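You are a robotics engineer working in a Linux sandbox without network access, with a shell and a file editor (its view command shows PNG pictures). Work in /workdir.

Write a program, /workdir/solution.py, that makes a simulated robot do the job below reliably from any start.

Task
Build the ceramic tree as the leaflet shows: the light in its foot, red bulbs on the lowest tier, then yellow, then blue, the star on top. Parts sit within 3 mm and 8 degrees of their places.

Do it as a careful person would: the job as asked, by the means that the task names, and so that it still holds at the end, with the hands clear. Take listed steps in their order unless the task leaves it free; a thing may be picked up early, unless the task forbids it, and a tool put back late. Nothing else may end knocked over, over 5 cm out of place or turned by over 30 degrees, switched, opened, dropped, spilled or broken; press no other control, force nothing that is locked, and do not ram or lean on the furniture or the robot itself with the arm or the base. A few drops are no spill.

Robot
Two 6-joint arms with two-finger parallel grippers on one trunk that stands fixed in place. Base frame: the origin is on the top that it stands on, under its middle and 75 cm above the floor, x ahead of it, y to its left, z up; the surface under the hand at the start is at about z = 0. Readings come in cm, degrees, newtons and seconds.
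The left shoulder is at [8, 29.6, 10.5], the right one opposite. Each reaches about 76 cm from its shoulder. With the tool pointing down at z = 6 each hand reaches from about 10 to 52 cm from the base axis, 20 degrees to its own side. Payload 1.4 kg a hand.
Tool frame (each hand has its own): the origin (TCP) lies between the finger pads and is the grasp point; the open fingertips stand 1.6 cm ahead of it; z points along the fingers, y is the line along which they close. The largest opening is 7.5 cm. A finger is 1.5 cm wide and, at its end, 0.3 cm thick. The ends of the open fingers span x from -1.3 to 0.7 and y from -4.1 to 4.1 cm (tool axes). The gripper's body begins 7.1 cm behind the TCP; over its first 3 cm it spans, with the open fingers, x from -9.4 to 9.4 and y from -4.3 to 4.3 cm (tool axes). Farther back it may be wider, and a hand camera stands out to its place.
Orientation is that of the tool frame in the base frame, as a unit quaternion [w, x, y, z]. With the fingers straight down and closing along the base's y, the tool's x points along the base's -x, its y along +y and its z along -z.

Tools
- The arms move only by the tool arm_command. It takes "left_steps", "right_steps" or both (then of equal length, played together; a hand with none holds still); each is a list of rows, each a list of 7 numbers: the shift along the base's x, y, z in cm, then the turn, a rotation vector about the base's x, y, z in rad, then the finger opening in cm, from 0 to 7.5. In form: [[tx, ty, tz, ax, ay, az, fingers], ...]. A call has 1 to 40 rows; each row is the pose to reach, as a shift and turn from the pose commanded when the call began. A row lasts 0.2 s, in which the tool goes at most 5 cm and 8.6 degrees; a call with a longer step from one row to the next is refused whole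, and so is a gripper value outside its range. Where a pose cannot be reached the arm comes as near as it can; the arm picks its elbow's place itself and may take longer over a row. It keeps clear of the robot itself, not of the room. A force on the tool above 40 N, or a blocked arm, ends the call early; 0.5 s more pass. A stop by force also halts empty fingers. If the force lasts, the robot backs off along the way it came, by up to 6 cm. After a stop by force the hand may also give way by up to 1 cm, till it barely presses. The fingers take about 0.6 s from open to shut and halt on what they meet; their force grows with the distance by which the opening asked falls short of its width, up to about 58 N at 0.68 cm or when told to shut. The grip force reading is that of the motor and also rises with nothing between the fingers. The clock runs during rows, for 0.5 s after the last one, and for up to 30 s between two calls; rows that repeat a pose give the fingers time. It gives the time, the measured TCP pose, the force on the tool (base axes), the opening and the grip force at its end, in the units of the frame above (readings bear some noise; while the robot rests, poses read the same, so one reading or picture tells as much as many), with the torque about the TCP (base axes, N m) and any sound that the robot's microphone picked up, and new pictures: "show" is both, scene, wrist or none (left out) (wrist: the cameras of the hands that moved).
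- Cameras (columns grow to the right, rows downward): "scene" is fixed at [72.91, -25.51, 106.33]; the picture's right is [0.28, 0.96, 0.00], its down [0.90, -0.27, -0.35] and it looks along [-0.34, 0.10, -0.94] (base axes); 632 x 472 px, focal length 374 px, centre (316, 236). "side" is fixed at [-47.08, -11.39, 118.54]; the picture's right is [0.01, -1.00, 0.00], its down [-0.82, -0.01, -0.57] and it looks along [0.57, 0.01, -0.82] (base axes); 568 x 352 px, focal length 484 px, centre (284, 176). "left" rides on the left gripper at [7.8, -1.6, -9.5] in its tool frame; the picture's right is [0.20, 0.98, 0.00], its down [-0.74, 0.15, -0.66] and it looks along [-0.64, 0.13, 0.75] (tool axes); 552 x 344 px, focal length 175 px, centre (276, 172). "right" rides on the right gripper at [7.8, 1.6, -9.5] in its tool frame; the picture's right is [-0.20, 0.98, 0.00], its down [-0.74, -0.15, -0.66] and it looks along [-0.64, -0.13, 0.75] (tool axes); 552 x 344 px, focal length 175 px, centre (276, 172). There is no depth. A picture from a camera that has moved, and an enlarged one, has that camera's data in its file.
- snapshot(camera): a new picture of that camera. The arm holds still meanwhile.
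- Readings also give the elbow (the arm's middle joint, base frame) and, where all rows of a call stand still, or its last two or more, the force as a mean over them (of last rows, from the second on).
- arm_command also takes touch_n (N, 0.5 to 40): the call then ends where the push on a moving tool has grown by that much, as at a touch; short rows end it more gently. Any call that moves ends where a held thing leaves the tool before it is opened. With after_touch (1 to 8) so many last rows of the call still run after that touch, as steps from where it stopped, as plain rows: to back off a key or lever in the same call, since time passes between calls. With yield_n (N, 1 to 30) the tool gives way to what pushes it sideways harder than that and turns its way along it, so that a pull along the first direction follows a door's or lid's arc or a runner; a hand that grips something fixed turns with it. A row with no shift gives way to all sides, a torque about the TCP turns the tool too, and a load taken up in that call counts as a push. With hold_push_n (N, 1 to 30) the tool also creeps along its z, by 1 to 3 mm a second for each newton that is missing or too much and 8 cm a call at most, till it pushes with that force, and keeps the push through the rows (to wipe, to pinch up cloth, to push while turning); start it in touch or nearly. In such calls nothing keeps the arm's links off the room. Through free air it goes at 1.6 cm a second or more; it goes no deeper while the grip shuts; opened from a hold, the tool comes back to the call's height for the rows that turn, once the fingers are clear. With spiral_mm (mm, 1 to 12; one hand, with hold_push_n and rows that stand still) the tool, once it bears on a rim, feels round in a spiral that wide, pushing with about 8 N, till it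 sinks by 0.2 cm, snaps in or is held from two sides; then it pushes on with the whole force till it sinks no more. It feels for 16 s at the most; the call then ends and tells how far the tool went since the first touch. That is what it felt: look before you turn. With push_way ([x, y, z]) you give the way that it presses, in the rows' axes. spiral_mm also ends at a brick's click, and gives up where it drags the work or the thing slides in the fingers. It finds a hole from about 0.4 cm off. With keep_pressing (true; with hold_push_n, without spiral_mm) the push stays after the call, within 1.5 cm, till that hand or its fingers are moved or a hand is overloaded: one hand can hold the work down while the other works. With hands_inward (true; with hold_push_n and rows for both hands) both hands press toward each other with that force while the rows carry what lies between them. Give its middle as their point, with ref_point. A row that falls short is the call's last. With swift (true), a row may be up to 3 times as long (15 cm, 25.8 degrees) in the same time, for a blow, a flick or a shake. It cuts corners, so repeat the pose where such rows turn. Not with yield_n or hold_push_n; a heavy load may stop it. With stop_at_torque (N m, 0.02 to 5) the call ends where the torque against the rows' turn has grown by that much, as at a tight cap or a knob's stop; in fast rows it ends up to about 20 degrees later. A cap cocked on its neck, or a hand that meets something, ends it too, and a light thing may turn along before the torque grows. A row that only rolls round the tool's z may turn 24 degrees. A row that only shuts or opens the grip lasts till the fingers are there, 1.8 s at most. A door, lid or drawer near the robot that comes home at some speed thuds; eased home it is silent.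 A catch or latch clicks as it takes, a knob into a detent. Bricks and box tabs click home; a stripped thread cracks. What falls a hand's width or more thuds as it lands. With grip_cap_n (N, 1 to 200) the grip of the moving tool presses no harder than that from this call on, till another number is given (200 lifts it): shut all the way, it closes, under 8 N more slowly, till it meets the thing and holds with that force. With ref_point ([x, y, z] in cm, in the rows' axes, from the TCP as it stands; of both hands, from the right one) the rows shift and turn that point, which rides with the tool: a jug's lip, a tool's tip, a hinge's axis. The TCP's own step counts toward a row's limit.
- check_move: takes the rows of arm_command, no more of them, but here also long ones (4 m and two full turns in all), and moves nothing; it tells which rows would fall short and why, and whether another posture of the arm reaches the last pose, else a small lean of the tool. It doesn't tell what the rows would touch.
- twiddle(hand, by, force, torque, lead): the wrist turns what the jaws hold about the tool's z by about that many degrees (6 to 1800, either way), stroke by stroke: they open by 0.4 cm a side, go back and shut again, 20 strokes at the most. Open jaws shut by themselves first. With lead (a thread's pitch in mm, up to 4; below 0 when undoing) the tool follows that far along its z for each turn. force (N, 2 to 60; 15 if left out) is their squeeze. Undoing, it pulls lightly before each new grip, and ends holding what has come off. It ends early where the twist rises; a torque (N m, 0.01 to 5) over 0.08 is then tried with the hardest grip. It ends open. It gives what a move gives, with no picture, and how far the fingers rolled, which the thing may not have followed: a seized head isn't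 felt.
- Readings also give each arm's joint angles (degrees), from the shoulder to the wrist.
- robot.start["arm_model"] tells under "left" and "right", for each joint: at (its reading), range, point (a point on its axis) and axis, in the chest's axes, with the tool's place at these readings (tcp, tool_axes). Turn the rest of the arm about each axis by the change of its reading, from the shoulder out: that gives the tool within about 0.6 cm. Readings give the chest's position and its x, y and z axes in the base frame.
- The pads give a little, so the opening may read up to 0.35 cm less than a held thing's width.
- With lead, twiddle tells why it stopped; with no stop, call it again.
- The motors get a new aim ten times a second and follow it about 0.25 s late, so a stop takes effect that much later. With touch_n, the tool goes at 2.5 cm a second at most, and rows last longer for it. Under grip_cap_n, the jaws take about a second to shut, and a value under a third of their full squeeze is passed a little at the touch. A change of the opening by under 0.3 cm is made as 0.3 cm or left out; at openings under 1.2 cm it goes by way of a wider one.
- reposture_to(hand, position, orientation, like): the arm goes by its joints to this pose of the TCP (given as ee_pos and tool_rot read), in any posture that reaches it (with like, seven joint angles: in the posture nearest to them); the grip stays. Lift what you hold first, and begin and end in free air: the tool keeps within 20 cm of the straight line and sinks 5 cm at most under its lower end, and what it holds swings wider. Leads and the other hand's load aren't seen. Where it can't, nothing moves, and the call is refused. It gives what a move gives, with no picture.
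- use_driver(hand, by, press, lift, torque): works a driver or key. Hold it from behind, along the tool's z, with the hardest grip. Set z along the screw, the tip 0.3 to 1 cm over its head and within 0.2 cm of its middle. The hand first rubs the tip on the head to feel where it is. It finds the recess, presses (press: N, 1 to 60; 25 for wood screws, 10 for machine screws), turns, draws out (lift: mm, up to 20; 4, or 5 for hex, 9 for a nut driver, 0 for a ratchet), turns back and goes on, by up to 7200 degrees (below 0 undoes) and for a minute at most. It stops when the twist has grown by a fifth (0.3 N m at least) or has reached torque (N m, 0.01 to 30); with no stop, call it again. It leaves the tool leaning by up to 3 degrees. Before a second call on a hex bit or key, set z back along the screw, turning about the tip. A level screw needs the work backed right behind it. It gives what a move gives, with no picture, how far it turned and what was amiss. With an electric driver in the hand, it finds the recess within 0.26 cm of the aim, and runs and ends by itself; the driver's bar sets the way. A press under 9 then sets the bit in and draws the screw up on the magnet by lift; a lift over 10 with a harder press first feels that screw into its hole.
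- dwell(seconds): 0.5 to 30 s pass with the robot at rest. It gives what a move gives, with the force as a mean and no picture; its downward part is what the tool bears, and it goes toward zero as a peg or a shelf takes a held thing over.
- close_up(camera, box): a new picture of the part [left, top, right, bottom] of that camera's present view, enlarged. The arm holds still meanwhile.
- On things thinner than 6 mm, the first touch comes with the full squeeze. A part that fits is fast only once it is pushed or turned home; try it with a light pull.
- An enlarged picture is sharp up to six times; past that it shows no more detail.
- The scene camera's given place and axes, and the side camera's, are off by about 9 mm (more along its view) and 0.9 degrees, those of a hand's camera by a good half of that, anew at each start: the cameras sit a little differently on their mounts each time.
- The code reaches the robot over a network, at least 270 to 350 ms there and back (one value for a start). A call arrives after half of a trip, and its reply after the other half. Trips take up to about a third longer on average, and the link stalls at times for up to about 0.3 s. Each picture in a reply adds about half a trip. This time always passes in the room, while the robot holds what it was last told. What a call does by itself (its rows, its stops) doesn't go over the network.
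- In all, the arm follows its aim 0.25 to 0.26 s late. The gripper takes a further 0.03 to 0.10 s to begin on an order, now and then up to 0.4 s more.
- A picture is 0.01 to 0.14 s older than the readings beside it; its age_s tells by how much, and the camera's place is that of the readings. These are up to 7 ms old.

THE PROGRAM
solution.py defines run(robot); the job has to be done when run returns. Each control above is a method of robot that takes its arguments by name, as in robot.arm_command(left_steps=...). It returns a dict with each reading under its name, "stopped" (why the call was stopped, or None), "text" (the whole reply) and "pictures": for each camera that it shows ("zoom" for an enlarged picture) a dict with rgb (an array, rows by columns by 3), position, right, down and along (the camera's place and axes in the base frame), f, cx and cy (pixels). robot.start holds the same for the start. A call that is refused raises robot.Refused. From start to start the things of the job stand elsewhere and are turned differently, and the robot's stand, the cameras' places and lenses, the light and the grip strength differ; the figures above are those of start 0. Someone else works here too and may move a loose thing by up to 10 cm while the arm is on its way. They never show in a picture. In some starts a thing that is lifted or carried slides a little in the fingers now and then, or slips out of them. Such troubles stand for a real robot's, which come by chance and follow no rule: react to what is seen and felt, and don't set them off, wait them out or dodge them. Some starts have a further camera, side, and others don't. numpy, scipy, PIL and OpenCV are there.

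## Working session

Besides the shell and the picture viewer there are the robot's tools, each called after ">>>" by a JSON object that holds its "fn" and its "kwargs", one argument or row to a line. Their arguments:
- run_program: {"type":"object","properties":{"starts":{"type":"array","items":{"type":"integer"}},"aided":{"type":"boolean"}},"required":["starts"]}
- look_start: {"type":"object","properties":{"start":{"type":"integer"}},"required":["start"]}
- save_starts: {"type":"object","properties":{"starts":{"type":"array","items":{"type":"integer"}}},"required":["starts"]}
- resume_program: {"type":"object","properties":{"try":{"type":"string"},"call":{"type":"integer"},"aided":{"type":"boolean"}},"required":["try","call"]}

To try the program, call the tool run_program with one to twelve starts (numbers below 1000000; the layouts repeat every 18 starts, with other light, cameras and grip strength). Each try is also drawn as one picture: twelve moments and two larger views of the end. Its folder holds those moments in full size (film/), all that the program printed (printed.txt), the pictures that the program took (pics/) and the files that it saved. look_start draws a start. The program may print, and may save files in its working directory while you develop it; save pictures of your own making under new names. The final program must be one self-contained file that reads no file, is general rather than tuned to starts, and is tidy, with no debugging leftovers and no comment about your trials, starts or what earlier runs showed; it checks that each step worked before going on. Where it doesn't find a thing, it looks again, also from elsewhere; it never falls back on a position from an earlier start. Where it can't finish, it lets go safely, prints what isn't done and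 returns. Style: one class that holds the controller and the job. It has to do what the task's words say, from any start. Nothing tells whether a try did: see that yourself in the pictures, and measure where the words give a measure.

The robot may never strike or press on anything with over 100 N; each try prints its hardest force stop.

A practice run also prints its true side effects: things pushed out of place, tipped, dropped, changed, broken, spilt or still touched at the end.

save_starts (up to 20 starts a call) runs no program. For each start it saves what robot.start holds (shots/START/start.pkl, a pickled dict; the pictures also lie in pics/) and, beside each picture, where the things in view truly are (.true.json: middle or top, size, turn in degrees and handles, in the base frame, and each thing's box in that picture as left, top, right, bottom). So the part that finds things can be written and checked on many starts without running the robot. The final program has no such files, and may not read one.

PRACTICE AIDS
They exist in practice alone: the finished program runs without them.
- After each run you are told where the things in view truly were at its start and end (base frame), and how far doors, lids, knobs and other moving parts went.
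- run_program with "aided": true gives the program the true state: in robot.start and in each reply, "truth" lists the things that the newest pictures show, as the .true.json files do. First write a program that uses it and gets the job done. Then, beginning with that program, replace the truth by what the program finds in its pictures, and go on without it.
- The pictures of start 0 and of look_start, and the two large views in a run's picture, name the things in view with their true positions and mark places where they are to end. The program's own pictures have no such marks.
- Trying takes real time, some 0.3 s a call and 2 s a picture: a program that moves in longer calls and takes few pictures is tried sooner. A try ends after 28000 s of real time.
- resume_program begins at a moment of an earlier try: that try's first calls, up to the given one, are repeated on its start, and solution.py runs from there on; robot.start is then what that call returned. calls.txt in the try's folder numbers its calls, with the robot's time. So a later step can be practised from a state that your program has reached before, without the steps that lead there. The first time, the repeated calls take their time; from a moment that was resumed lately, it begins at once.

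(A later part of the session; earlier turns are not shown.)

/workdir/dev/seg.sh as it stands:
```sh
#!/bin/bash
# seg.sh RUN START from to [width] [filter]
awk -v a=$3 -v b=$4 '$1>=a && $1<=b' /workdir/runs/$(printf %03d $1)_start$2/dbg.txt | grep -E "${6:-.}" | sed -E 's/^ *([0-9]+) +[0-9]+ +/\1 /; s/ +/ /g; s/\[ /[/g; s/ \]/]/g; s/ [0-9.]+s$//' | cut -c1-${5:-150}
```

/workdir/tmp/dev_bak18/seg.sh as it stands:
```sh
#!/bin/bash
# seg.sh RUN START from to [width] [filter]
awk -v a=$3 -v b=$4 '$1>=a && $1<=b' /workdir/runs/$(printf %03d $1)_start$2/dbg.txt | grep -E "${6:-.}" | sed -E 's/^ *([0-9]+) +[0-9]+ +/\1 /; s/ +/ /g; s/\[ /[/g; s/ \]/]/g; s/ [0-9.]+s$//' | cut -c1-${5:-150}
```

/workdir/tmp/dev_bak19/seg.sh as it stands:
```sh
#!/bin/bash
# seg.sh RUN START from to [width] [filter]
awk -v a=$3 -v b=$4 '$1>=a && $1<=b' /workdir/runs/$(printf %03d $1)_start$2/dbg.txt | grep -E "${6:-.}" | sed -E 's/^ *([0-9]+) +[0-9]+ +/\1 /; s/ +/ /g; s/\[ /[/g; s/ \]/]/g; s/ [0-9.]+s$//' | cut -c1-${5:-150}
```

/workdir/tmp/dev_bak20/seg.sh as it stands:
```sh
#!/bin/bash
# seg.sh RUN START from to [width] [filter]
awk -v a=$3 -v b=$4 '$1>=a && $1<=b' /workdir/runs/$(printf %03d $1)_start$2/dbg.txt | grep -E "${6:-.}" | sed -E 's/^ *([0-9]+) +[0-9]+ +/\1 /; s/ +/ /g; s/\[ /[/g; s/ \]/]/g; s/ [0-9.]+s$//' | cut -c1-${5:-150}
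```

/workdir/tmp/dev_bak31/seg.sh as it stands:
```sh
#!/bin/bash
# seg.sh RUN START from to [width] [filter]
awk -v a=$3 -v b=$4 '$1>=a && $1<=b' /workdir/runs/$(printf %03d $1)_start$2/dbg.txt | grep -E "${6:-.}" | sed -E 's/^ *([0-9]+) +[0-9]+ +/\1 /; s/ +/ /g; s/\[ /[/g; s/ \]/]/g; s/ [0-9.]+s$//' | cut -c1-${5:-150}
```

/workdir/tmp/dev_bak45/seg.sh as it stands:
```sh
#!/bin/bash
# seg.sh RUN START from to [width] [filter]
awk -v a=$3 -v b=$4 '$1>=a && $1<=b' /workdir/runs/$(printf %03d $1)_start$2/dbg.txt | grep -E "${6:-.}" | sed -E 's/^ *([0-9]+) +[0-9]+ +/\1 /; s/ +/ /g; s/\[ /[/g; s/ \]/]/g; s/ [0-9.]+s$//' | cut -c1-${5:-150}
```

```bash
cd /workdir; cat dev/p2_things.py
```

```text
def square_turn(picture, pose, scene):
    """By how much the foot's square spigot is turned from a pose; None where the picture doesn't tell.

    For each turn the faint slopes of brightness are summed along the top, the base and the corner of each side.
    """
    scale, yaws = picture['f'] / length(pose[:3, 3]), np.arange(240) * 1.5 * DEG
    if scale < 7:
        return None
    edges = np.linspace([(2.2, -1.9, 5.52), (2.28, -2, 4), (2.23, 2.23, 4.1)],
                        [(2.2, 1.9, 5.52), (2.28, 2, 4), (2.23, 2.23, 5.3)], 17, axis=1)
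    points = apply(pose @ turn(2, yaws), edges.reshape(-1, 3)).reshape(-1, 3)
    pixels = project(picture, points).reshape(len(yaws), 3, -1, 2)
    shown = in_frame(picture, pixels, 3) & (cast(np.zeros(3), points, scene)[0] > length(points)).reshape(-1, 3, 17)
    facing = turn(2, yaws)[:, :3, 0] @ inverse(pose)[:3, 3] > 2.28
    shown[:, 1:] &= np.c_[facing, facing | np.roll(facing, -60)][..., None]
    spans = pixels[:, :, -1:] - pixels[:, :, :1]
    along = spans / length(spans)[..., None]
    across = along[..., ::-1] * (1, -1)
    shade = cv2.GaussianBlur(np.log(np.float32(picture['rgb']).sum(2) + 30), (0, 0), max(0.6, 0.035 * scale))
    slopes = np.stack(np.gradient(shade)[::-1], -1) * max(1, scale / 20)
    slopes, best = np.float32(slopes / (length(slopes)[..., None] + 0.03)), 0
    for offset in np.linspace(-0.12, 0.12, 7) * scale:
        met = sample(slopes, (pixels + offset * across).reshape(-1, 17, 2)).reshape(pixels.shape) * shown[..., None]
        best = np.maximum(best, abs((met * across).sum(-1).mean(-1)) - abs((met * along).sum(-1)).mean(-1))
    score = (best ** 2 * length(spans)[..., 0] / scale).reshape(4, -1, 3).sum((0, 2))
    angle = yaws[score.argmax()]
    rivals = abs(wrap(yaws[:len(score)] - angle, QUARTER)) > 12.5 * DEG
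    return wrap(angle, QUARTER) if score.max() > max(1, 2 * score[rivals].max()) else None


def colour_masks(rgb):
    """Where each of the parts' colours shows."""
    red, green, blue = cv2.split(cv2.GaussianBlur(rgb.astype(np.float32), (0, 0), 0.7))
    return {'green': (green > 1.06 * red + 2) & (green > blue),
            'white': (blue > 0.78 * red) & (blue > 100) & (red > 0.95 * green),
            'yellow': (blue < 0.45 * green) & (green > 0.62 * red) & (red > 80),
            'red': (red > 1.75 * green) & (red > 75),
            'blue': (blue > 1.25 * red + 4) & (blue > 1.1 * green + 4)}


def white_balance(rgb):
    """Gains that give the table's wood its usual colour."""
    pixels = rgb.reshape(-1, 3)[::7].astype(float)
    wood = pixels[(pixels[:, 0] > 1.12 * pixels[:, 1]) & (pixels[:, 0] > 1.5 * pixels[:, 2]) & (pixels[:, 0] > 80)]
    return (190, 158, 111) / np.median(wood, 0) if len(wood) > 500 else np.ones(3)


def blobs(mask):
    """The convex outlines of a mask's patches, largest first."""
    closed = cv2.morphologyEx(mask.astype(np.uint8), cv2.MORPH_CLOSE, np.ones((3, 3)))
    _, labels, stats, _ = cv2.connectedComponentsWithStats(closed)
    for label in 1 + np.argsort(-stats[1:, 4])[:40]:
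        left, top, width, height, area = stats[label]
        if area >= 14:
            inside = np.argwhere(labels[top:top + height, left:left + width] == label)[:, ::-1] + (left, top)
            yield hull_of((hull_of(inside)[:, None] + [(0, 0.5), (1, 0.5), (0.5, 0), (0.5, 1)]).reshape(-1, 2))


def hull_of(pixels):
    return cv2.convexHull(np.float32(pixels))[:, 0]


def middle_of(hull):
    moments = cv2.moments(hull)
    return np.float32([moments['m10'], moments['m01']]) / max(moments['m00'], 1e-9)


def likeness(first, second):
    """The overlap of two convex outlines laid middle on middle, from 0 to 1."""
    common = cv2.intersectConvexConvex(first - middle_of(first), second - middle_of(second))[0]
    return common / (cv2.contourArea(first) + cv2.contourArea(second) - common)


# ---------------------------------------------------------------- the things

SPIGOT, SOCKET_TOP, PEG, BOARD_TOP = 1.6, 1.76, 1.07, 1.7
WALL, TABLE_DEPTH = 21.0, 80.0
GAPE = 1.6
QUARTER = np.pi / 2
TURNS = np.arange(24) * np.pi / 12
LYING = shift(z=0.6) @ turn(1, QUARTER) @ shift(z=-1.8)


def model(solids, colour=None, **traits):
    """A kind of thing.  Traits of a part: the height of the fingertips on it (grip), its width
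    and the force there, how deep it goes into its seat, the turn after which it looks the same
    (period), and how many such turns have to be tried till it fits (keys).  Its bulk is the size
    of the marks by which it is known in a picture."""
    corners = np.vstack([piece.corners for piece in solids])
    tinted = [piece.corners for piece in solids if piece.paint in (colour, 'crease' if colour == 'green' else 'grey')]
    traits = {'weight': 0.0, 'period': 0, 'keys': 1, 'parting': GAPE, 'pegged': False, 'seats': {},
              'rests': shift()[None], **traits}
    radius = length(corners[:, :2]).max()
    return SimpleNamespace(solids=solids, corners=corners, colour=colour, tinted=np.vstack(tinted) if colour else None,
                           height=corners[:, 2].max(), radius=radius, bulk=radius if colour else 0.3, **traits)


def spigot(half, foot, paint='crease'):
    top = foot + SPIGOT
    return [lathe([(half, foot), (half, top - 0.25), (half - 0.25, top)], paint, 0.05, sides=4),
            disc(half + 0.03, top - 0.28, paint, 0.05, sides=4)]


def tier(profile, half, ring, phase, weight, bulb_kind, next_kind):
    top = profile[-1][1]
    places = ring * np.c_[np.cos(phase + TURNS[::6]), np.sin(phase + TURNS[::6])]
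    solids = [lathe([(profile[0][0] - 0.35, 0)] + profile, 'green', 0.1)] + spigot(half, top)
    for at in places:
        solids += [lathe([(0.772, 0.26), (0.772, SOCKET_TOP - 0.04), (0.73, SOCKET_TOP - 0.01)], 'white', at=at),
                   disc(0.286, SOCKET_TOP, 'dark', at=at)]
    return model(solids, 'green', grip=top + 0.45, width=2 * half, force=40, weight=weight, depth=SPIGOT,
                 period=QUARTER, rests=turn(2, TURNS[:6]), sockets=np.c_[places, np.zeros(4)],
                 seats={bulb_kind: shift(*places.T, SOCKET_TOP - PEG), next_kind: shift(z=[top])})


def tip():
    """The tree's tip.  Its sixteen boughs don't tell which way the square socket beneath them is turned."""
    bough = [(middle + r * np.cos(a), r * np.sin(a), z) for a in TURNS[::2]
             for middle, r, z in ((2.5, 0.45, 0), (2.52, 0.51, 0.5), (1.82, 0.4, 1.8))]
    solids = [solid(apply(turn(2, k * QUARTER / 4), bough), 'green', 0.03) for k in range(16)]
    solids += [lathe([(2.5, 0), (1.9, 1.8)]), lathe([(2.18, 1.9), (1.16, 3.47)], 'green', 0.05),
               lathe([(0.875, 3.47), (0.875, 5.02), (0.8, 5.1)], 'crease'), disc(0.31, 5.11, 'dark')]
    return model(solids, 'green', grip=4.05, width=1.78, force=30, depth=SPIGOT, period=QUARTER / 4, keys=4,
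                 seats={'star': shift(z=[4.1])})


def peg(colour):
    return lathe([(0.157, 0), (0.239, 0.17), (0.239, PEG)], colour)


def bulb(colour):
    return model([peg(colour), lathe([(0.59, PEG), (0.6, 2.25), (0.475, 2.85), (0.097, 3.7)], colour, 0.03)], colour,
                 grip=PEG + 0.55, width=1.2, force=20, depth=PEG, parting=0.6, pegged=True,
                 rests=np.concatenate([shift()[None], turn(2, TURNS) @ LYING]))


def star():
    solids = [peg('yellow'), lathe([(0.51, 1.0), (0.51, 2.5)], 'yellow')]
    for angle in np.arange(5) * 72 * DEG:
        kite = [(r * np.sin(angle + side), 3.04 + r * np.cos(angle + side))
                for r, side in ((0, 0), (1.95, 0), (0.91, -36 * DEG), (0.91, 36 * DEG))]
        solids.append(solid([(x, y, z) for x, z in kite for y in (-0.385, 0.385)], 'yellow', 0.03))
    return model(solids, 'yellow', grip=2.65, width=0.8, force=20, depth=1.0, period=np.pi, pegged=True,
                 rests=shift(z=BOARD_TOP - 1.0) @ turn(2, TURNS[:12]))


def board():
    """The peg board; the star's hole is its origin."""
    holes = np.array([(0, 0)] + list(itertools.product(4.6 + 3.7 * np.arange(4), (-3.7, 0, 3.7))))
    return model([box((-2.6, 18.3), (-5.7, 5.7), (0, BOARD_TOP))]
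                 + [disc(0.29, BOARD_TOP + 0.01, 'dark', 0.03, at=at) for at in holes], holes=holes)


def leaflet():
    """The leaning sheet with its green drawings, and the wall behind it."""
    sheet = turn(1, 32 * DEG)
    drawings = np.array([(-5.2, 22.5, 2.1), (-15.1, 21.2, 2.0), (15.1, 13.0, 2.3), (5.0, 12.4, 2.0), (-5.1, 11.8, 2.2),
                         (-15.1, 11.2, 2.0), (15.1, 2.8, 1.9), (-5.1, 4.2, 2.2), (-15.2, 4.5, 3.3)])
    face = apply(sheet, list(itertools.product([0], (-21, 21), (0, 29.7))))
    solids = [solid(np.vstack([face, [(17, -21, 0), (17, 21, 0)]])), box((WALL, 60), (-200, 200), (0, 200))]
    solids += [solid(apply(sheet @ shift(-0.05, y, z) @ turn(1, QUARTER), disc(r, 0, None).corners), 'green', 0.3)
               for y, z, r in drawings]
    paper = list(itertools.product([0], (-19.7, -10.3, 0, 10.3, 19.7), (2.5, 12, 21))) + [(0, 5, 6.5), (0, 5, 24.5)]
    return model(solids, green=apply(sheet, np.c_[np.zeros(9), drawings[:, :2]]), white=apply(sheet, paper),
                 neither=np.vstack([apply(sheet, [(0, 15, 22)]), [(-2, y, 0) for y in range(-18, 19, 9)]]))


MODELS = {
    'foot': model([lathe([(6.62, 0), (6.62, 1.18)]), lathe([(6.62, 1.18), (4.3, 2.15)], 'white'),
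                   lathe([(4.3, 2.15), (3.9, 4.0)], 'dark'), disc(3.9, 4.01, 'crease', 0.05),
                   disc(1.58, 5.61, 'crease', 0.05)] + spigot(2.28, 4.0, None), 'white',
                  grip=4.45, width=4.56, force=50, weight=10.0, depth=0, period=QUARTER, rests=turn(2, TURNS[:6:2]),
                  seats={'light': shift(z=[4.4]), 'large tier': shift(z=[4.0])}),
    'light': model([lathe([(1.5, 0), (1.5, 2.08)], 'grey'), disc(1.5, 2.09, 'crease'),
                    lathe([(0.8, 2.08), (0.65, 2.27), (0.1, 2.6)], 'yellow', 0.05)], 'white',
                   grip=1.55, width=3.0, force=25, depth=1.2),
    'large tier': tier([(6.87, 0.36), (5.92, 2.0), (4.42, 4.4)], 1.79, 7.19, QUARTER / 2, 3.5,
                       'red bulb', 'medium tier'),
    'medium tier': tier([(5.49, 0.28), (4.76, 1.8), (3.41, 4.0)], 1.39, 5.79, 0, 2.1,
                        'yellow bulb', 'small tier'),
    'small tier': tier([(4.19, 0.25), (3.52, 1.8), (2.51, 3.6)], 1.03, 4.49, QUARTER / 2, 1.1,
                       'blue bulb', 'tip'),
    'tip': tip(),
    'red bulb': bulb('red'), 'yellow bulb': bulb('yellow'), 'blue bulb': bulb('blue'),
    'star': star(), 'board': board(), 'leaflet': leaflet()}

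GROWN_TREE = [lathe([(7.9, 4), (7.9, 8.4), (5.2, 16.8), (2.0, 25)], sides=12)]

# The leaflet's steps: which kind of part goes onto which.
STEPS = [(guest, host) for host in MODELS for guest in MODELS[host].seats]
KIT = ['foot'] + [guest for guest, host in STEPS for _ in MODELS[host].seats[guest]]


# ---------------------------------------------------------------- the robot's shape

# A finger by stations along it: z, x of its front and back edge, thickness.
FINGER = np.array([(1.21, 0.74, -0.28, 0.28), (1.0, 0.72, -0.55, 0.32), (-0.05, 0.7, -1.7, 0.53),
                   (-1.44, 0.74, -2.84, 0.76), (-5.4, 0.73, -6.04, 2.42)])
PINCH = np.array([0.15, 0.0, 0.8])
GRIPPER = [box((-9.4, 0.8), (-4.6, 4.6), (-8.5, -5.4)), rod((-4.4, 0, -9), (-4.4, 0, -19), 3.6)]
LIMBS = [[lathe([(5.0, 0), (5.0, 14)], sides=8)], [rod((0, 0, 0), (0, 0, UPPER_ARM), 4.2)],
         [rod((0, 0, 0), (4, 0, FOREARM_RISE), 4.2), rod((4, 0, FOREARM_RISE), (FOREARM, 0, FOREARM_RISE), 3.8)],
         [rod((0, 0, 0), (WRIST, 0, 0), 4.5)]]
STAND = [lathe([(4.8, 0), (4.8, 5.5)], sides=12), rod((0, 0, 5), (-19, 0, 59), 2.8),
         rod((-16, -4, 68), (-16, 4, 68), 7.0)] + [box((2.4, 9.6), (y - 10, y + 10), (0, 0.6)) for y in (-30, 30)]

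# The arms keep this far from the stand and from each other's base.
KEEP_OUT = STAND + [lathe([(6.0, 0), (6.0, 7.5)], sides=12), rod((0, 0, 5), (-19, 0, 59), 4.0)]
PLINTH = [lathe([(11.5, 0), (11.5, 12)], sides=12)]


def fingers(opening):
    return [solid([(x, side * (opening / 2 + y), z) for z, front, back, thickness in stations
                   for x in (front, back) for y in (0.028 - 0.043 * z, thickness)], 'finger', blur)
            for side in (-1, 1) for stations, blur in ((FINGER[:4], 0.02), (FINGER[3:], 0.05))]


def hand_balls(opening, lens):
    """Balls (x, y, z, radius) that cover the hand, the bulky parts with some room to spare."""
    finger = [(0.6, 1.07, 0.14), (-0.2, 1.07, 0.14), (0.55, 0.55, 0.2), (-0.85, 0.5, 0.2), (0.45, -0.05, 0.27),
              (-1.45, -0.1, 0.27), (0.35, -1.44, 0.4), (-1.05, -1.44, 0.4), (-2.45, -1.44, 0.4), (0.1, -3.0, 0.8),
              (-1.7, -3.2, 0.8), (-3.5, -3.2, 0.8), (-0.2, -4.8, 1.2), (-2.6, -4.8, 1.2), (-5.0, -4.9, 1.2)]
    return np.array([(x, side * (opening / 2 + r), z, r) for x, z, r in finger for side in (-1, 1)]
                    + [(x, y, -7.0, 2.1) for x in (-7.9, -4.4, -0.7) for y in (-3.2, 0, 3.2)]
                    + [(-4.4, 0, z, 4.6) for z in (-10.5, -14, -18)]
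                    + [(*(lens + (1.25, 0, -2.4)), 1.6)] + [(x, lens[1] * x / 8, -12.4, 1.2) for x in (2, 4.5, 7)])


def limb_balls(frames):
    """Centres of balls of 5.5 cm radius along the upper arm, the forearm and the wrist."""
    return np.concatenate([apply(frames[:, 1], np.outer((12, 19, UPPER_ARM), Z)),
                           apply(frames[:, 2], [(x, 0, FOREARM_RISE) for x in (4, 11, 18, FOREARM)]),
                           frames[:, None, 4, :3, 3]], 1)


def part_balls(part):
    """Balls that fill a part, in its own frame."""
    radius = min(part.radius, 1.2)
    reach = part.radius - radius
    rings = [(r * np.cos(a), r * np.sin(a), radius, radius)
             for r, angles in ((reach, TURNS[::2]), (reach / 2, TURNS[::4])) if r > 0.5 for a in angles]
    return np.array(rings + [(0, 0, z, radius) for z in (radius, part.height - radius)])


def gaps(centres, radii, pose, solids, horizon):
    """For each row of balls the least gap to some solids, up to the horizon."""
    local = apply(inverse(pose), centres)
    least = np.full(local.shape[:-1], float(horizon))
    for piece in solids:
        rough = length(local - piece.centre) - piece.radius - radii
        near = rough < least
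        if near.any():
            exact = (local[near] @ piece.planes[:, :3].T + piece.planes[:, 3]).max(1) - radii[near.nonzero()[-1]]
            least[near] = np.minimum(least[near], np.maximum(rough[near], exact))
    return least.min(-1)


def grasp(part, pose, tilt):
    """The tool's poses on a part at some poses, tilted from the part's axis about the line along which it closes."""
    tips = np.array([(x, 0, z) for z, *edges, _ in FINGER[:3] for x in edges])
    hold = attitude(0, tilt) @ shift(*-PINCH)
    tool = pose @ shift(z=part.grip - apply(hold, tips)[..., 2].min(-1)) @ hold
    floor = np.maximum(apply(pose, part.corners)[..., 2].min(-1), 0) + 0.25
    return shift(z=np.maximum(floor - apply(tool, tips)[..., 2].min(-1), 0)) @ tool
```

```bash
cd /workdir; bash dev/seg.sh 46 131 60 175 200 | head -80
```

```text
60 pic right f174 foot:0.96/4 !large:0.55/1 !medium:0.50/0 light:0.77/1 yellow:0.94/1 red:0.92/0 red:0.93/0 board:1.00/3
61 slide [-0.35 0.11 -4.18] miss [0.17 0.06 0.05] F [0. -0. 1.] w 6.2
62 pic right f345 foot:0.91/2 red:1.00/1
63 alight [-0.22 -0.11 -1.58] miss [-0.01 -0.05 -0.17] F [1. 0. 1.] w 6.2
64 pic right f325 foot:0.87/1 red:1.00/0
65 grip -> 4.59 55.3
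66 slide [-0. -0. 6.] miss [0.21 -0.07 -0.23] F [1. 0. -11.] w 4.59
67 pic right f323 foot:0.88/0 light:0.83/2 yellow:1.00/0 red:1.00/0 red:1.00/1
68 route right [32.1 -24. 9.6] [12. 1. 110. 62. 2. 11.] miss [0.05 -0.06 0.05]
69 slide [-0.05 0.06 -3.6] miss [-0.17 0.05 0.22] F [0. -0. -10.] w 4.59
70 pic right f323 foot:0.95/0 red:1.00/0
70 REL aligned [-0.14 0.06 0.73] tilt [-0.07 0.07] yaw 0.1 sd [0.16 0.15 0.08] host [0. 0. 0.] ht 0.0
71 slide [0. 0. -1.23] miss [-0.03 -0. 0.52] F [0. -2. -4.] w 4.59
71 REL down [-0.16 0.05 0.02] tilt [-0.14 0.11] yaw 0.1 sd [0.17 0.16 0.09] host [0. 0. 0.] ht 0.0
72 release -> 6.19 [-0.01 -0.03 -0.01]
73 slide [-0. 0. 3.16] miss [0.01 -0.01 -0.2] F [-1. -1. -1.] w 6.19
74 pic right f330 foot:0.97/0 red:1.00/4
74 REL released [-0.07 0.07 -0.03] tilt [-0.2 -0.3] yaw 1.3 sd [0.11 0.11 0.11] host [0. 0. 0.] ht 0.0
74 PLAN light [42.6 -18.4 0.] right tilt 7 cost 3.1 -> foot 0 [31.9 -23.9 4.4]
75 route right [42.7 -18.7 9.2] [16. 26. 79. 68. 2. 16.] miss [0.04 -0.24 0.35]
76 pic right f174 light:0.97/1 !large:0.59/0 foot:0.92/2 !medium:0.60/2 yellow:0.93/0 yellow:1.00/0
77 slide [-0.1 0.28 -5.11] miss [0.06 0.15 -0.24] F [-0. 0. -0.] w 4.59
78 pic right f699 light:0.80/2
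79 alight [-0.19 -0.17 -1.1] miss [-0.14 0.09 -0.03] F [-0. -1. 0.] w 4.59
80 pic right f699 light:0.85/2
81 alight [0.11 -0.12 0.05] miss [0.02 -0.09 -0.09] F [1. -0. 1.] w 4.59
82 pic right f699 light:0.87/1
83 grip -> 2.88 21.0
84 slide [-0. -0. 6.] miss [-0.06 0.03 -0.15] F [-0. -0. -1.] w 2.88
85 pic right f699 light:0.96/0 yellow:1.00/1
86 route right [31.9 -23.8 12.7] [13. 0. 103. 71. 1. 12.] miss [-0.1 0.07 0.4]
87 pic right f353 foot:0.93/1 light:0.92/0 yellow:1.00/0 yellow:1.00/0 red:1.00/0
88 alight [0.14 -0.14 -3.94] miss [0.16 0.01 -0.31] F [-1. 0. 1.] w 2.88
89 pic right f557 foot:0.92/1 light:0.88/0
90 alight [-0.16 0.07 0.26] miss [-0.04 -0.09 0.03] F [-0. -0. 0.] w 2.88
91 pic right f561 foot:0.93/1 light:0.82/0
92 alight [0.08 0.04 -0.01] miss [0.11 -0.01 0.02] F [-1. -1. 0.] w 2.88
93 pic right f551 foot:0.94/0 light:0.81/0
93 REL aligned [0.1 -0.01 1.64] tilt [0.09 0.] yaw 0.0 sd [0.04 0.02 0.05] host [31.91 -23.92 -0.01] ht 0.1
94 slide [0. 0. -1.84] miss [-0.03 0.05 0.28] F [1. -1. 4.] w 2.88
94 REL down [0.07 0.03 0.08] tilt [-0.01 -0.03] yaw -0.0 sd [0.1 0.05 0.08] host [31.91 -23.92 -0.01] ht 0.1
95 release -> 4.58 [-0.19 -0.02 -0.09]
96 slide [-0. -0. 3.05] miss [0.17 -0.02 0.03] F [1. 0. 0.] w 4.58
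97 pic right f694 light:0.95/0 foot:0.92/0
97 REL released [0.01 0.02 0.18] tilt [0.14 0.01] yaw -0.0 sd [0.08 0.03 0.1] host [31.91 -23.92 -0.01] ht 0.1
97 PLAN tug large tier [79.4 -15.35 0.] 0.0 [-0.86 -8.17 -0.] cost -11.6
98 route right [69.1 -11.1 6.] [17. 50. 66. 8. 11. 38.] miss [-0.04 -0.03 0.76]
99 pic right f174 large:0.71/1 !medium:0.52/0
100 route right [69.1 -11.2 5.3] [17. 51. 66. 9. 11. 38.] miss [0.05 -0.08 0.14]
101 pic right f174 large:0.65/4 !medium:0.62/0
102 slide [1.75 0.33 -2.62] miss [-0.18 -0.01 -0.26] F [-3. -1. 1.] w 0.0
103 pic right f599 !large:0.30/7 !large:0.22/1 !large:0.30/7
103 MISHAP advance RuntimeError the right hand has lost sight of its work
104 slide [0. 0. 4.] miss [0.01 -0.08 -1.15] F [-2. -1. 0.] w 0.0
104 PLAN tug large tier [79.38 -15.36 0.] 0.0 [-0.86 -8.17 -0.] cost -11.6
105 route right [69.1 -11.1 5.1] [17. 51. 65. 9. 11. 38.] miss [0.05 0.02 -0.08]
106 pic right f174 large:0.70/1 !medium:0.61/0
107 route right [68.9 -10.9 5.2] [17. 50. 66. 8. 11. 38.] miss [-0.17 0.14 -0.02]
108 pic right f174 large:0.71/1 !medium:0.61/0
109 slide [1.93 0.28 -2.44] miss [0.13 0.04 1.25] F [-5. -2. -2.] w 0.0
110 SWAY 0.15 deg 0.18 cm
110 pic right f581 !large:0.47/9 !large:0.50/2 large:0.47/9
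111 slide [-0.25 -0.29 -1.34] miss [0.07 -0.08 0.12] F [-1. -1. 1.] w 0.0
112 pic right f588 !large:0.42/3 !large:0.36/1 !large:0.42/3
112 MISHAP advance RuntimeError the right hand has lost sight of its work
113 slide [-0. 0. 4.] miss [-0. -0.11 -1.19] F [2. 0. -1.] w 0.0
113 PLAN tug large tier [79.28 -15.37 0.] 0.0 [-0.85 -8.18 -0.] cost -11.7
114 route right [68.9 -10.9 5.4] [17. 51. 63. 12. 10. 38.] miss [-0.09 0.24 0.18]
115 SWAY 0.27 deg 0.13 cm
115 pic right f174 large:0.66/1 !medium:0.59/0
116 route right [69. -11.3 5.3] [17. 51. 64. 11. 11. 38.] miss [0.01 -0.23 0.04]
117 pic right f174 large:0.65/1 !medium:0.61/0
118 slide [1.83 0.46 -2.49] miss [0.02 0.06 0.93] F [-3. -1. 1.] w 0.0
119 pic right f588 !large:0.47/5 !large:0.49/2 large:0.47/5
120 slide [0.02 -0.24 -0.88] miss [0.09 0.07 0.55] F [-3. 0. 1.] w 0.0
121 pic right f588 !large:0.50/5 !large:0.50/1 large:0.50/5
122 slide [-0.07 -0.13 -0.6] miss [0.02 0.06 -0.06] F [-1. -0. -0.] w 0.0
123 pic right f595 !large:0.34/1 !large:0.36/0 !large:0.34/1
123 MISHAP advance RuntimeError the right hand has lost sight of its work
124 slide [0. 0. 4.] miss [-0.13 -0.23 -1.16] F [1. 1. -0.] w 0.0
```

```bash
cd /workdir; export OMP_NUM_THREADS=1; python3 dev/ov.py 46:131 2 700 99 101 103 112; cat dev/p4_vision.py
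```

```text
    # ------------------------------------------------------------ seeing

    def scene(self, frame=None, without=()):
        """All that may hide something, as (pose, solids) in a body's frame."""
        back = inverse(self.world(frame))
        scene = [(self.world(body), body.solids) for body in self.things + self.arms if body not in without]
        scene += [pair for arm in self.arms for pair in zip(arm.frames, LIMBS)] + [(np.eye(4), STAND)]
        return [(back @ pose, solids) for pose, solids in scene]

    def snap(self, camera, centre, zoom):
        if zoom < 1.1:
            return self.robot.snapshot(camera=camera.name)['pictures'][camera.name]
        size = np.array(camera.picture['rgb'].shape[1::-1])
        half = size / zoom / 2
        centre = np.clip(centre, half, size - half)
        corners = [int(value) for value in np.r_[centre - half, centre + half].round()]
        return self.robot.close_up(camera=camera.name, box=corners)['pictures']['zoom']

    def shoot(self, camera, centre=None, zoom=1.0):
        """A new picture, enlarged about a pixel of the camera's whole view; a swaying arm is waited for."""
        arm, picture = camera.parent, self.snap(camera, centre, zoom)
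        if arm:
            for _ in range(3):
                sway = twist_of(inverse(shift(*arm.offset) @ arm.told @ camera.given) @ picture_pose(picture))
                if length(sway[:3]) < 0.35 * DEG and length(sway[3:]) < 0.25:
                    break
                self.read(arm, self.robot.dwell(seconds=0.6))
                picture = self.snap(camera, centre, zoom)
            self.read_picture(arm, picture)
        return SimpleNamespace(camera=camera, picture=picture, planes={})

    def in_sight(self, view, points, border=0.0, without=()):
        """Which points of the world show in a picture, at least border cm from its edge."""
        local = apply(inverse(self.world(view.camera)), points)
        room = border * view.picture['f'] / np.maximum(local[:, 2:], 1.0)
        free = cast(np.zeros(3), local, self.scene(view.camera, without))[0] > length(local)
        return free & (local[:, 2] > 1) & in_frame(view.picture, project(view.picture, local), room)

    def stray(self, view, thing):
        """How far a thing may lie to the side of the line of sight on which it is expected, in cm."""
        pose, _, spread = self.relation(view.camera, thing)
        ray = pose[:3, 3] @ pose[:3, :3] / length(pose[:3, 3])
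        return np.sqrt(max(np.trace(spread[3:, 3:]) - ray @ spread[3:, 3:] @ ray, 0))

    def sights(self, view, body):
        """What a fit of a body needs: its expected pose with rates and covariance, its solids and the scene."""
        expected, rates, spread = self.relation(view.camera, body)
        distance = length(expected[:3, 3])
        ray = expected[:3, 3] @ expected[:3, :3] / distance
        size = view.picture['f'] / distance * (3.0 if body in self.arms else max(body.model.radius, 2.0))
        warp, blur = (np.hypot(0.003, 0.5 / size), 0.012) if view.camera.parent else (0.05, 0.1)
        spread = spread + spread_of(1.5 * warp / DEG, 0.25, blur, blur)
        spread[3:, 3:] += (warp * distance) ** 2 * np.outer(ray, ray)
        sharp = view.picture['f'] / distance > 15
        solids = [piece for piece in body.solids if sharp or piece.paint != 'crease']
        return SimpleNamespace(expected=expected, rates=rates, spread=spread, solids=solids,
                               scene=self.scene(view.camera, [body]))

    def settle(self, view, body, sights, pose, enough=0.62):
        """Fits a body from a pose near the true one and lets the filter learn from it.

        True where the picture bears it out, False where it speaks against it, None where it can't tell.
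        """
        fit = fit_outline(view.picture, pose, sights.expected, sights.spread, sights.solids, sights.scene)
        if fit is None:
            return None
        change = twist_of(inverse(sights.expected) @ fit.pose)
        if fit.share < 0.3 or change @ np.linalg.solve(sights.spread, change) > 40:
            return False
        if fit.share < enough:
            return None
        self.absorb(sights.rates, sights.spread, change, fit.information)
        return True

    def locate(self, view, body, enough=0.62):
        """Looks for a known body within its uncertainty; the answer is that of settle."""
        sights, kind = self.sights(view, body), body.kind if body in self.things else 'hand'
        spread, turns = sights.spread, [0.0]
        if spread[2, 2] > (9 * DEG) ** 2 and kind not in ('foot', 'hand'):
            turns = np.arange(-45, 45, 11.25) * DEG
            turns = turns[(turns ** 2 < 7 * spread[2, 2]) & (abs(turns) <= body.model.period / 2 + DEG)]
            spread = spread - np.outer(spread[2], spread[2]) * (1 - (4 * DEG) ** 2 / spread[2, 2]) / spread[2, 2]
        tries = [(*sweep_outline(view.picture, sights.expected @ turn(2, angle), spread, sights.solids,
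                                 sights.scene, view.planes), angle) for angle in turns]
        pose, _, angle = max(tries, key=lambda found: found[1] - 0.01 * abs(found[2]))
        if angle:
            self.nudge(self.root(body), angle * np.eye(6)[2])
            sights = self.sights(view, body)
        found = self.settle(view, body, sights, pose, enough)
        if angle and not found:
            self.nudge(self.root(body), -angle * np.eye(6)[2])
        if found and kind == 'foot' and view.camera.parent:
            self.read_square(view, body, sights.scene)
        if found is not False and kind.endswith('bulb') and self.world(body)[2, 2] < 0.5:
            self.read_ends(view, body, pose, sights.scene)
        return found

    def read_ends(self, view, bulb, pose, scene):
        """Takes a lying bulb to point the other way where that fits better; from afar its ends look alike."""
        flip, spread, shares = shift(z=bulb.model.height) @ turn(0, np.pi), spread_of(2, 0.1, 0.1, 0.2), []
        for guess in (pose, pose @ flip):
            found, _ = sweep_outline(view.picture, guess, spread, bulb.solids, scene, view.planes)
            fit = fit_outline(view.picture, found, guess, spread, bulb.solids, scene)
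            shares.append(fit.share if fit else np.nan)
        if shares[1] > max(0.8, shares[0] + 0.12):
            self.nudge(bulb, twist_of(flip))
            self.loosen(bulb, self.resting_spread(bulb, 0.2, 3) if bulb.parent is None else spread)

    def read_square(self, view, foot, scene):
        """Learns how the foot is turned, which only its spigot shows."""
        angle = square_turn(view.picture, self.relation(view.camera, foot)[0], scene)
        if angle is not None:
            if abs(angle) > 5 * DEG:
                self.loosen(foot, spread_of(0, 30, 0, 0))
            self.measure(view.camera, foot, angle * np.eye(6)[2], spread_of(90, 1.3, ANYWHERE, ANYWHERE))

    def follow_up(self, view, thing):
        """Locates a thing that matters now, allowing that it may have been shifted or have slid.

        A tier's wavy outline meets fewer edges, and so does a part between the fingers; that is let pass
        where the thing is as expected.
        """
        root = self.root(thing)
        if root.parent:
            looser = [slack(root.model, 8 * size, 0.3 * size) for size in (1, 2.5)]
        else:
            looser = [self.resting_spread(root, 0.6, 2 if self.guests(root) else 12)]
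        lenient = [(0, 0.45)] if thing.model.colour == 'green' or thing.parent in self.arms else []
        for extra, enough in [(0, 0.62), *((extra, 0.62) for extra in looser), *lenient]:
            before = self.spread.copy()
            self.loosen(root, extra)
            if self.locate(view, thing, enough):
                return True
            self.spread = before
        return False

    def study(self, view, targets=()):
        """Updates all that a picture shows, big things first; tells whether the targets were found."""
        found, back = [], inverse(self.world(view.camera))
        for thing in sorted(self.things, key=lambda thing: (thing not in targets, -thing.model.bulk)):
            if thing in targets:
                found.append(self.follow_up(view, thing))
                thing.sightings += bool(found[-1])
            elif thing in self.things and thing.kind != 'leaflet':
                self.review(view, thing, apply(back @ self.world(thing), [Z * thing.model.height / 2])[0])
        self.discover(view)
        return all(found)

    def review(self, view, thing, middle):
        """Updates a bystander, or drops it where it plainly isn't any more."""
        size = thing.model.radius * view.picture['f'] / max(middle[2], 1.0)
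        if middle[2] < 3 or size < 4 or not in_frame(view.picture, project(view.picture, middle), -size):
            return
        doubt = self.stray(view, thing)
        if doubt > 0.5 + thing.model.bulk:
            return
        found = self.locate(view, thing)
        thing.sightings += bool(found)
        if found is False and thing.parent is None and not self.guests(thing):
            axis = apply(self.world(thing), np.outer((0.2, 0.6, 1.0), Z) * thing.model.height)
            if self.in_sight(view, axis, thing.model.radius + doubt, [thing]).all():
                self.forget(thing)

    @staticmethod
    def resting_spread(thing, across, yaw=12):
        """The doubt about a thing that rests somewhere, free to have moved across the table."""
        upright, leaning = thing.pose[2, 2] > 0.9, thing.pose[2, 3] > 0.3
        yaw = 0.1 if upright and not thing.model.period else yaw
        tilt = 5 if leaning else 0.15 if thing.model.radius > 1 else 1
        carry = adjoint(inverse(thing.pose) @ shift(*thing.pose[:3, 3]))
        return carry @ spread_of(tilt, yaw, across, 0.12 if leaning else 0.02) @ carry.T

    def on_table(self, points, margin=0.0):
        """Which points lie before the wall and within an arm's length."""
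        near = self.reaches(points[:, :2]).min(0) < 85
        sheet = self.one('leaflet')
        if sheet is None:
            return near
        depth = apply(inverse(sheet.pose), points)[:, 0]
        return near & (depth < WALL - margin) & (depth > WALL - TABLE_DEPTH + margin)

    def discover(self, view):
        """Takes the coloured patches that nothing known accounts for as new things."""
        for colour, mask in colour_masks(view.picture['rgb'] * view.camera.gains).items():
            hulls = [hull for hull in blobs(mask) if in_frame(view.picture, hull, 2).all()]
            for hull in hulls:
                eye = self.world(view.camera)
                pixels = (hull[::1 + len(hull) // 8] * 2 + middle_of(hull)) / 3
                rays = unproject(view.picture, pixels) @ eye[:3, :3].T
                if (rays[:, 2] > -0.15 * length(rays)).any():
                    continue
                ground = eye[:3, 3] - rays * eye[2, 3] / rays[:, 2:]
                if not self.on_table(ground).any():
                    continue
                depth, paint = cast(eye[:3, 3], rays, self.scene(without=[self.one('board')]))
                if np.mean(depth < length(ground - eye[:3, 3])) < 0.3:
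                    self.recognise(view, colour, hull)
        if self.one('board') is None and self.one('star'):
            self.find_board(view, self.one('star'))

    def guesses(self, view, colour, hull):
        """The kinds and poses whose outline is most like a patch, as (likeness, kind, pose).

        The coarser the picture, the more it counts that most bulbs stand.
        """
        eye, board = self.world(view.camera), self.one('board')
        ray = eye[:3, :3] @ unproject(view.picture, middle_of(hull))
        scale, guesses = view.picture['f'] * -ray[2] / eye[2, 3], []
        for kind, part in MODELS.items():
            for rest in part.rests if part.colour == colour else ():
                middle = apply(rest, part.tinted).mean(0)
                pose = shift(*(eye[:3, 3] + ray * (middle[2] - eye[2, 3]) / ray[2] - middle)) @ rest
                if board and kind != 'star' and gaps(pose[None, :3, 3], np.zeros(1), board.pose, board.solids[:1], 1) <= 0.01:
                    rise = BOARD_TOP - (PEG if part.depth == PEG and rest[2, 2] > 0.9 else 0)
                    pose = shift(*(ray * rise / ray[2])) @ pose
                shadow = hull_of(project(view.picture, apply(inverse(eye) @ pose, part.tinted)))
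                offset = unproject(view.picture, middle_of(shadow)) @ eye[:3, :3].T
                height = pose[2, 3] - rest[2, 3] + middle[2] - eye[2, 3]
                pose = shift(*(ray / ray[2] - offset / offset[2]) * height) @ pose
                guesses.append((likeness(hull, shadow) - 1.25 / scale * (rest[2, 2] < 0.5), kind, pose))
        guesses.sort(key=lambda guess: -guess[0])
        return [guess for guess in guesses[:6] if guess[0] > max(0.5, guesses[0][0] - 0.15)]

    def recognise(self, view, colour, hull):
        back, scene, best = inverse(self.world(view.camera)), self.scene(view.camera), None
        for overlap, kind, pose in self.guesses(view, colour, hull):
            probe = SimpleNamespace(pose=pose, model=MODELS[kind])
            solids = [piece for piece in probe.model.solids if piece.paint != 'crease']
            found, score = sweep_outline(view.picture, back @ pose, self.resting_spread(probe, 0.2), solids, scene,
                                         view.planes)
            if best is None or score + overlap > best[0]:
                best = score + overlap, kind, probe, found
        if best is None or len(self.things) > SLOTS - 14:
            return
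        _, kind, probe, found = best
        for other in self.things:
            apart = length(self.world(other)[:3, 3] - probe.pose[:3, 3])
            if other.kind == kind and apart < 1.0 + 3 * self.stray(view, other):
                return
        thing = self.add_thing(kind, probe.pose, self.resting_spread(probe, ANYWHERE))
        sights = self.sights(view, thing)
        sights.solids = [piece for piece in sights.solids if piece.paint != 'crease']
        if not self.settle(view, thing, sights, found):
            return self.forget(thing)
        self.places.append(thing.pose[:2, 3])
        if kind == 'foot':
            self.loosen(thing, spread_of(0, 30, 0, 0))

    def find_leaflet(self, view):
        """Tries each green patch as each of the leaflet's drawings, with the sheet turned every way."""
        eye, sheet = self.world(view.camera), MODELS['leaflet']
        masks = colour_masks(view.picture['rgb'] * view.camera.gains)
        rays = [eye[:3, :3] @ unproject(view.picture, middle_of(hull)) for hull in blobs(masks['green'])]
        poses = [shift(*(eye[:3, 3] + ray * (mark[2] - eye[2, 3]) / ray[2])) @ turn(2, np.arange(-120, 120, 3) * DEG)
                 @ shift(*-mark) for ray in rays if ray[2] < -0.1 for mark in sheet.green]
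        poses = np.concatenate(poses + [shift(2 * TABLE_DEPTH)[None]])
        poses = poses[inverse(poses)[:, 0, 3] < -10]

        def share(mask, marks):
            pixels = project(view.picture, apply(inverse(eye) @ poses, marks))
            return (np.sqrt(sample(cv2.blur(np.float32(mask), (3, 3)), pixels)) * in_frame(view.picture, pixels)).mean(1)

        pale = cv2.erode(np.uint8(masks['white'] | masks['green']), np.ones((3, 3)))
        score = (share(masks['green'], sheet.green) * share(masks['white'], sheet.white)
                 * (1 - share(pale, sheet.neither)) ** 0.5)
        best = poses[score.argmax()]
        rivals = (length(poses[:, :3, 3] - best[:3, 3]) > 6) | (abs(wrap(yaw_of(poses) - yaw_of(best))) > 15 * DEG)
        if score.max() > max(0.33, 1.4 * score[rivals].max(initial=0)):
            found, _ = sweep_outline(view.picture, inverse(eye) @ best, spread_of(1.5, 3, 1.5, 0.7), sheet.solids,
                                     self.scene(view.camera), view.planes)
            thing = self.add_thing('leaflet', best, spread_of(1.5, 12, ANYWHERE, 0.7))
            self.settle(view, thing, self.sights(view, thing), found)

    def find_board(self, view, star):
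        """Seeks the pattern of holes that lies around the star."""
        board, best = MODELS['board'], (0.3, None)
        if star.parent or star.pose[2, 2] < 0.9:
            return
        back, scene = inverse(self.world(view.camera)), self.scene(view.camera)
        for angle in np.arange(-1, 2) * 10 * DEG:
            for side in (-QUARTER, QUARTER):
                pose = shift(*star.pose[:2, 3]) @ turn(2, yaw_of(star.pose) + side + angle)
                found, score = sweep_outline(view.picture, back @ pose, spread_of(0.1, 3, 0.2, 0.05), board.solids,
                                             scene, view.planes)
                if score > best[0]:
                    best = score, found, pose
        if best[1] is not None:
            thing = self.add_thing('board', best[2], spread_of(0.1, 12, ANYWHERE, 0.05))
            if not self.settle(view, thing, self.sights(view, thing), best[1]):
                return self.forget(thing)
            for other in [other for other in self.things if other.kind.endswith('bulb') and other.parent is None]:
                if gaps(other.pose[None, :3, 3], np.zeros(1), thing.pose, board.solids[:1], 2) < 1:
                    self.forget(other)

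    def survey(self):
        """Pictures of the fixed cameras that cover the table, tile by tile."""
        for camera in [camera for camera in self.cameras if camera.parent is None]:
            local = apply(inverse(camera.pose), GROUND[self.on_table(GROUND)])
            pixels = project(camera.picture, local)
            left = in_frame(camera.picture, pixels, 2) & (local[:, 2] > 0)
            zoom = np.clip(9 * np.median(local[:, 2]) / camera.picture['f'], 1.2, 4)
            half = np.array(camera.picture['rgb'].shape[1::-1]) / zoom / 2
            covers = (abs(pixels[:, None] - pixels) < 0.8 * half).all(-1)
            while left.sum() > 8:
                best = covers[:, left].sum(1).argmax()
                left &= ~covers[best]
                yield self.shoot(camera, pixels[best], zoom)

    def look(self, arm, targets, points=None, margin=1.0):
        """Studies a picture of the hand's camera, enlarged to hold some points (or the whole view)."""
        camera, centre, zoom = arm.camera, None, 1.0
        if points is not None:
            local = apply(inverse(self.world(camera)), points)
            pixels = project(camera.picture, local)
            room = margin * camera.picture['f'] / np.maximum(local[:, 2:], 3)
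            low, high = (pixels - room).min(0), (pixels + room).max(0)
            centre, zoom = (low + high) / 2, min(4.0, *(camera.picture['rgb'].shape[1::-1] / (high - low)))
        return self.study(self.shoot(camera, centre, zoom), targets)
```

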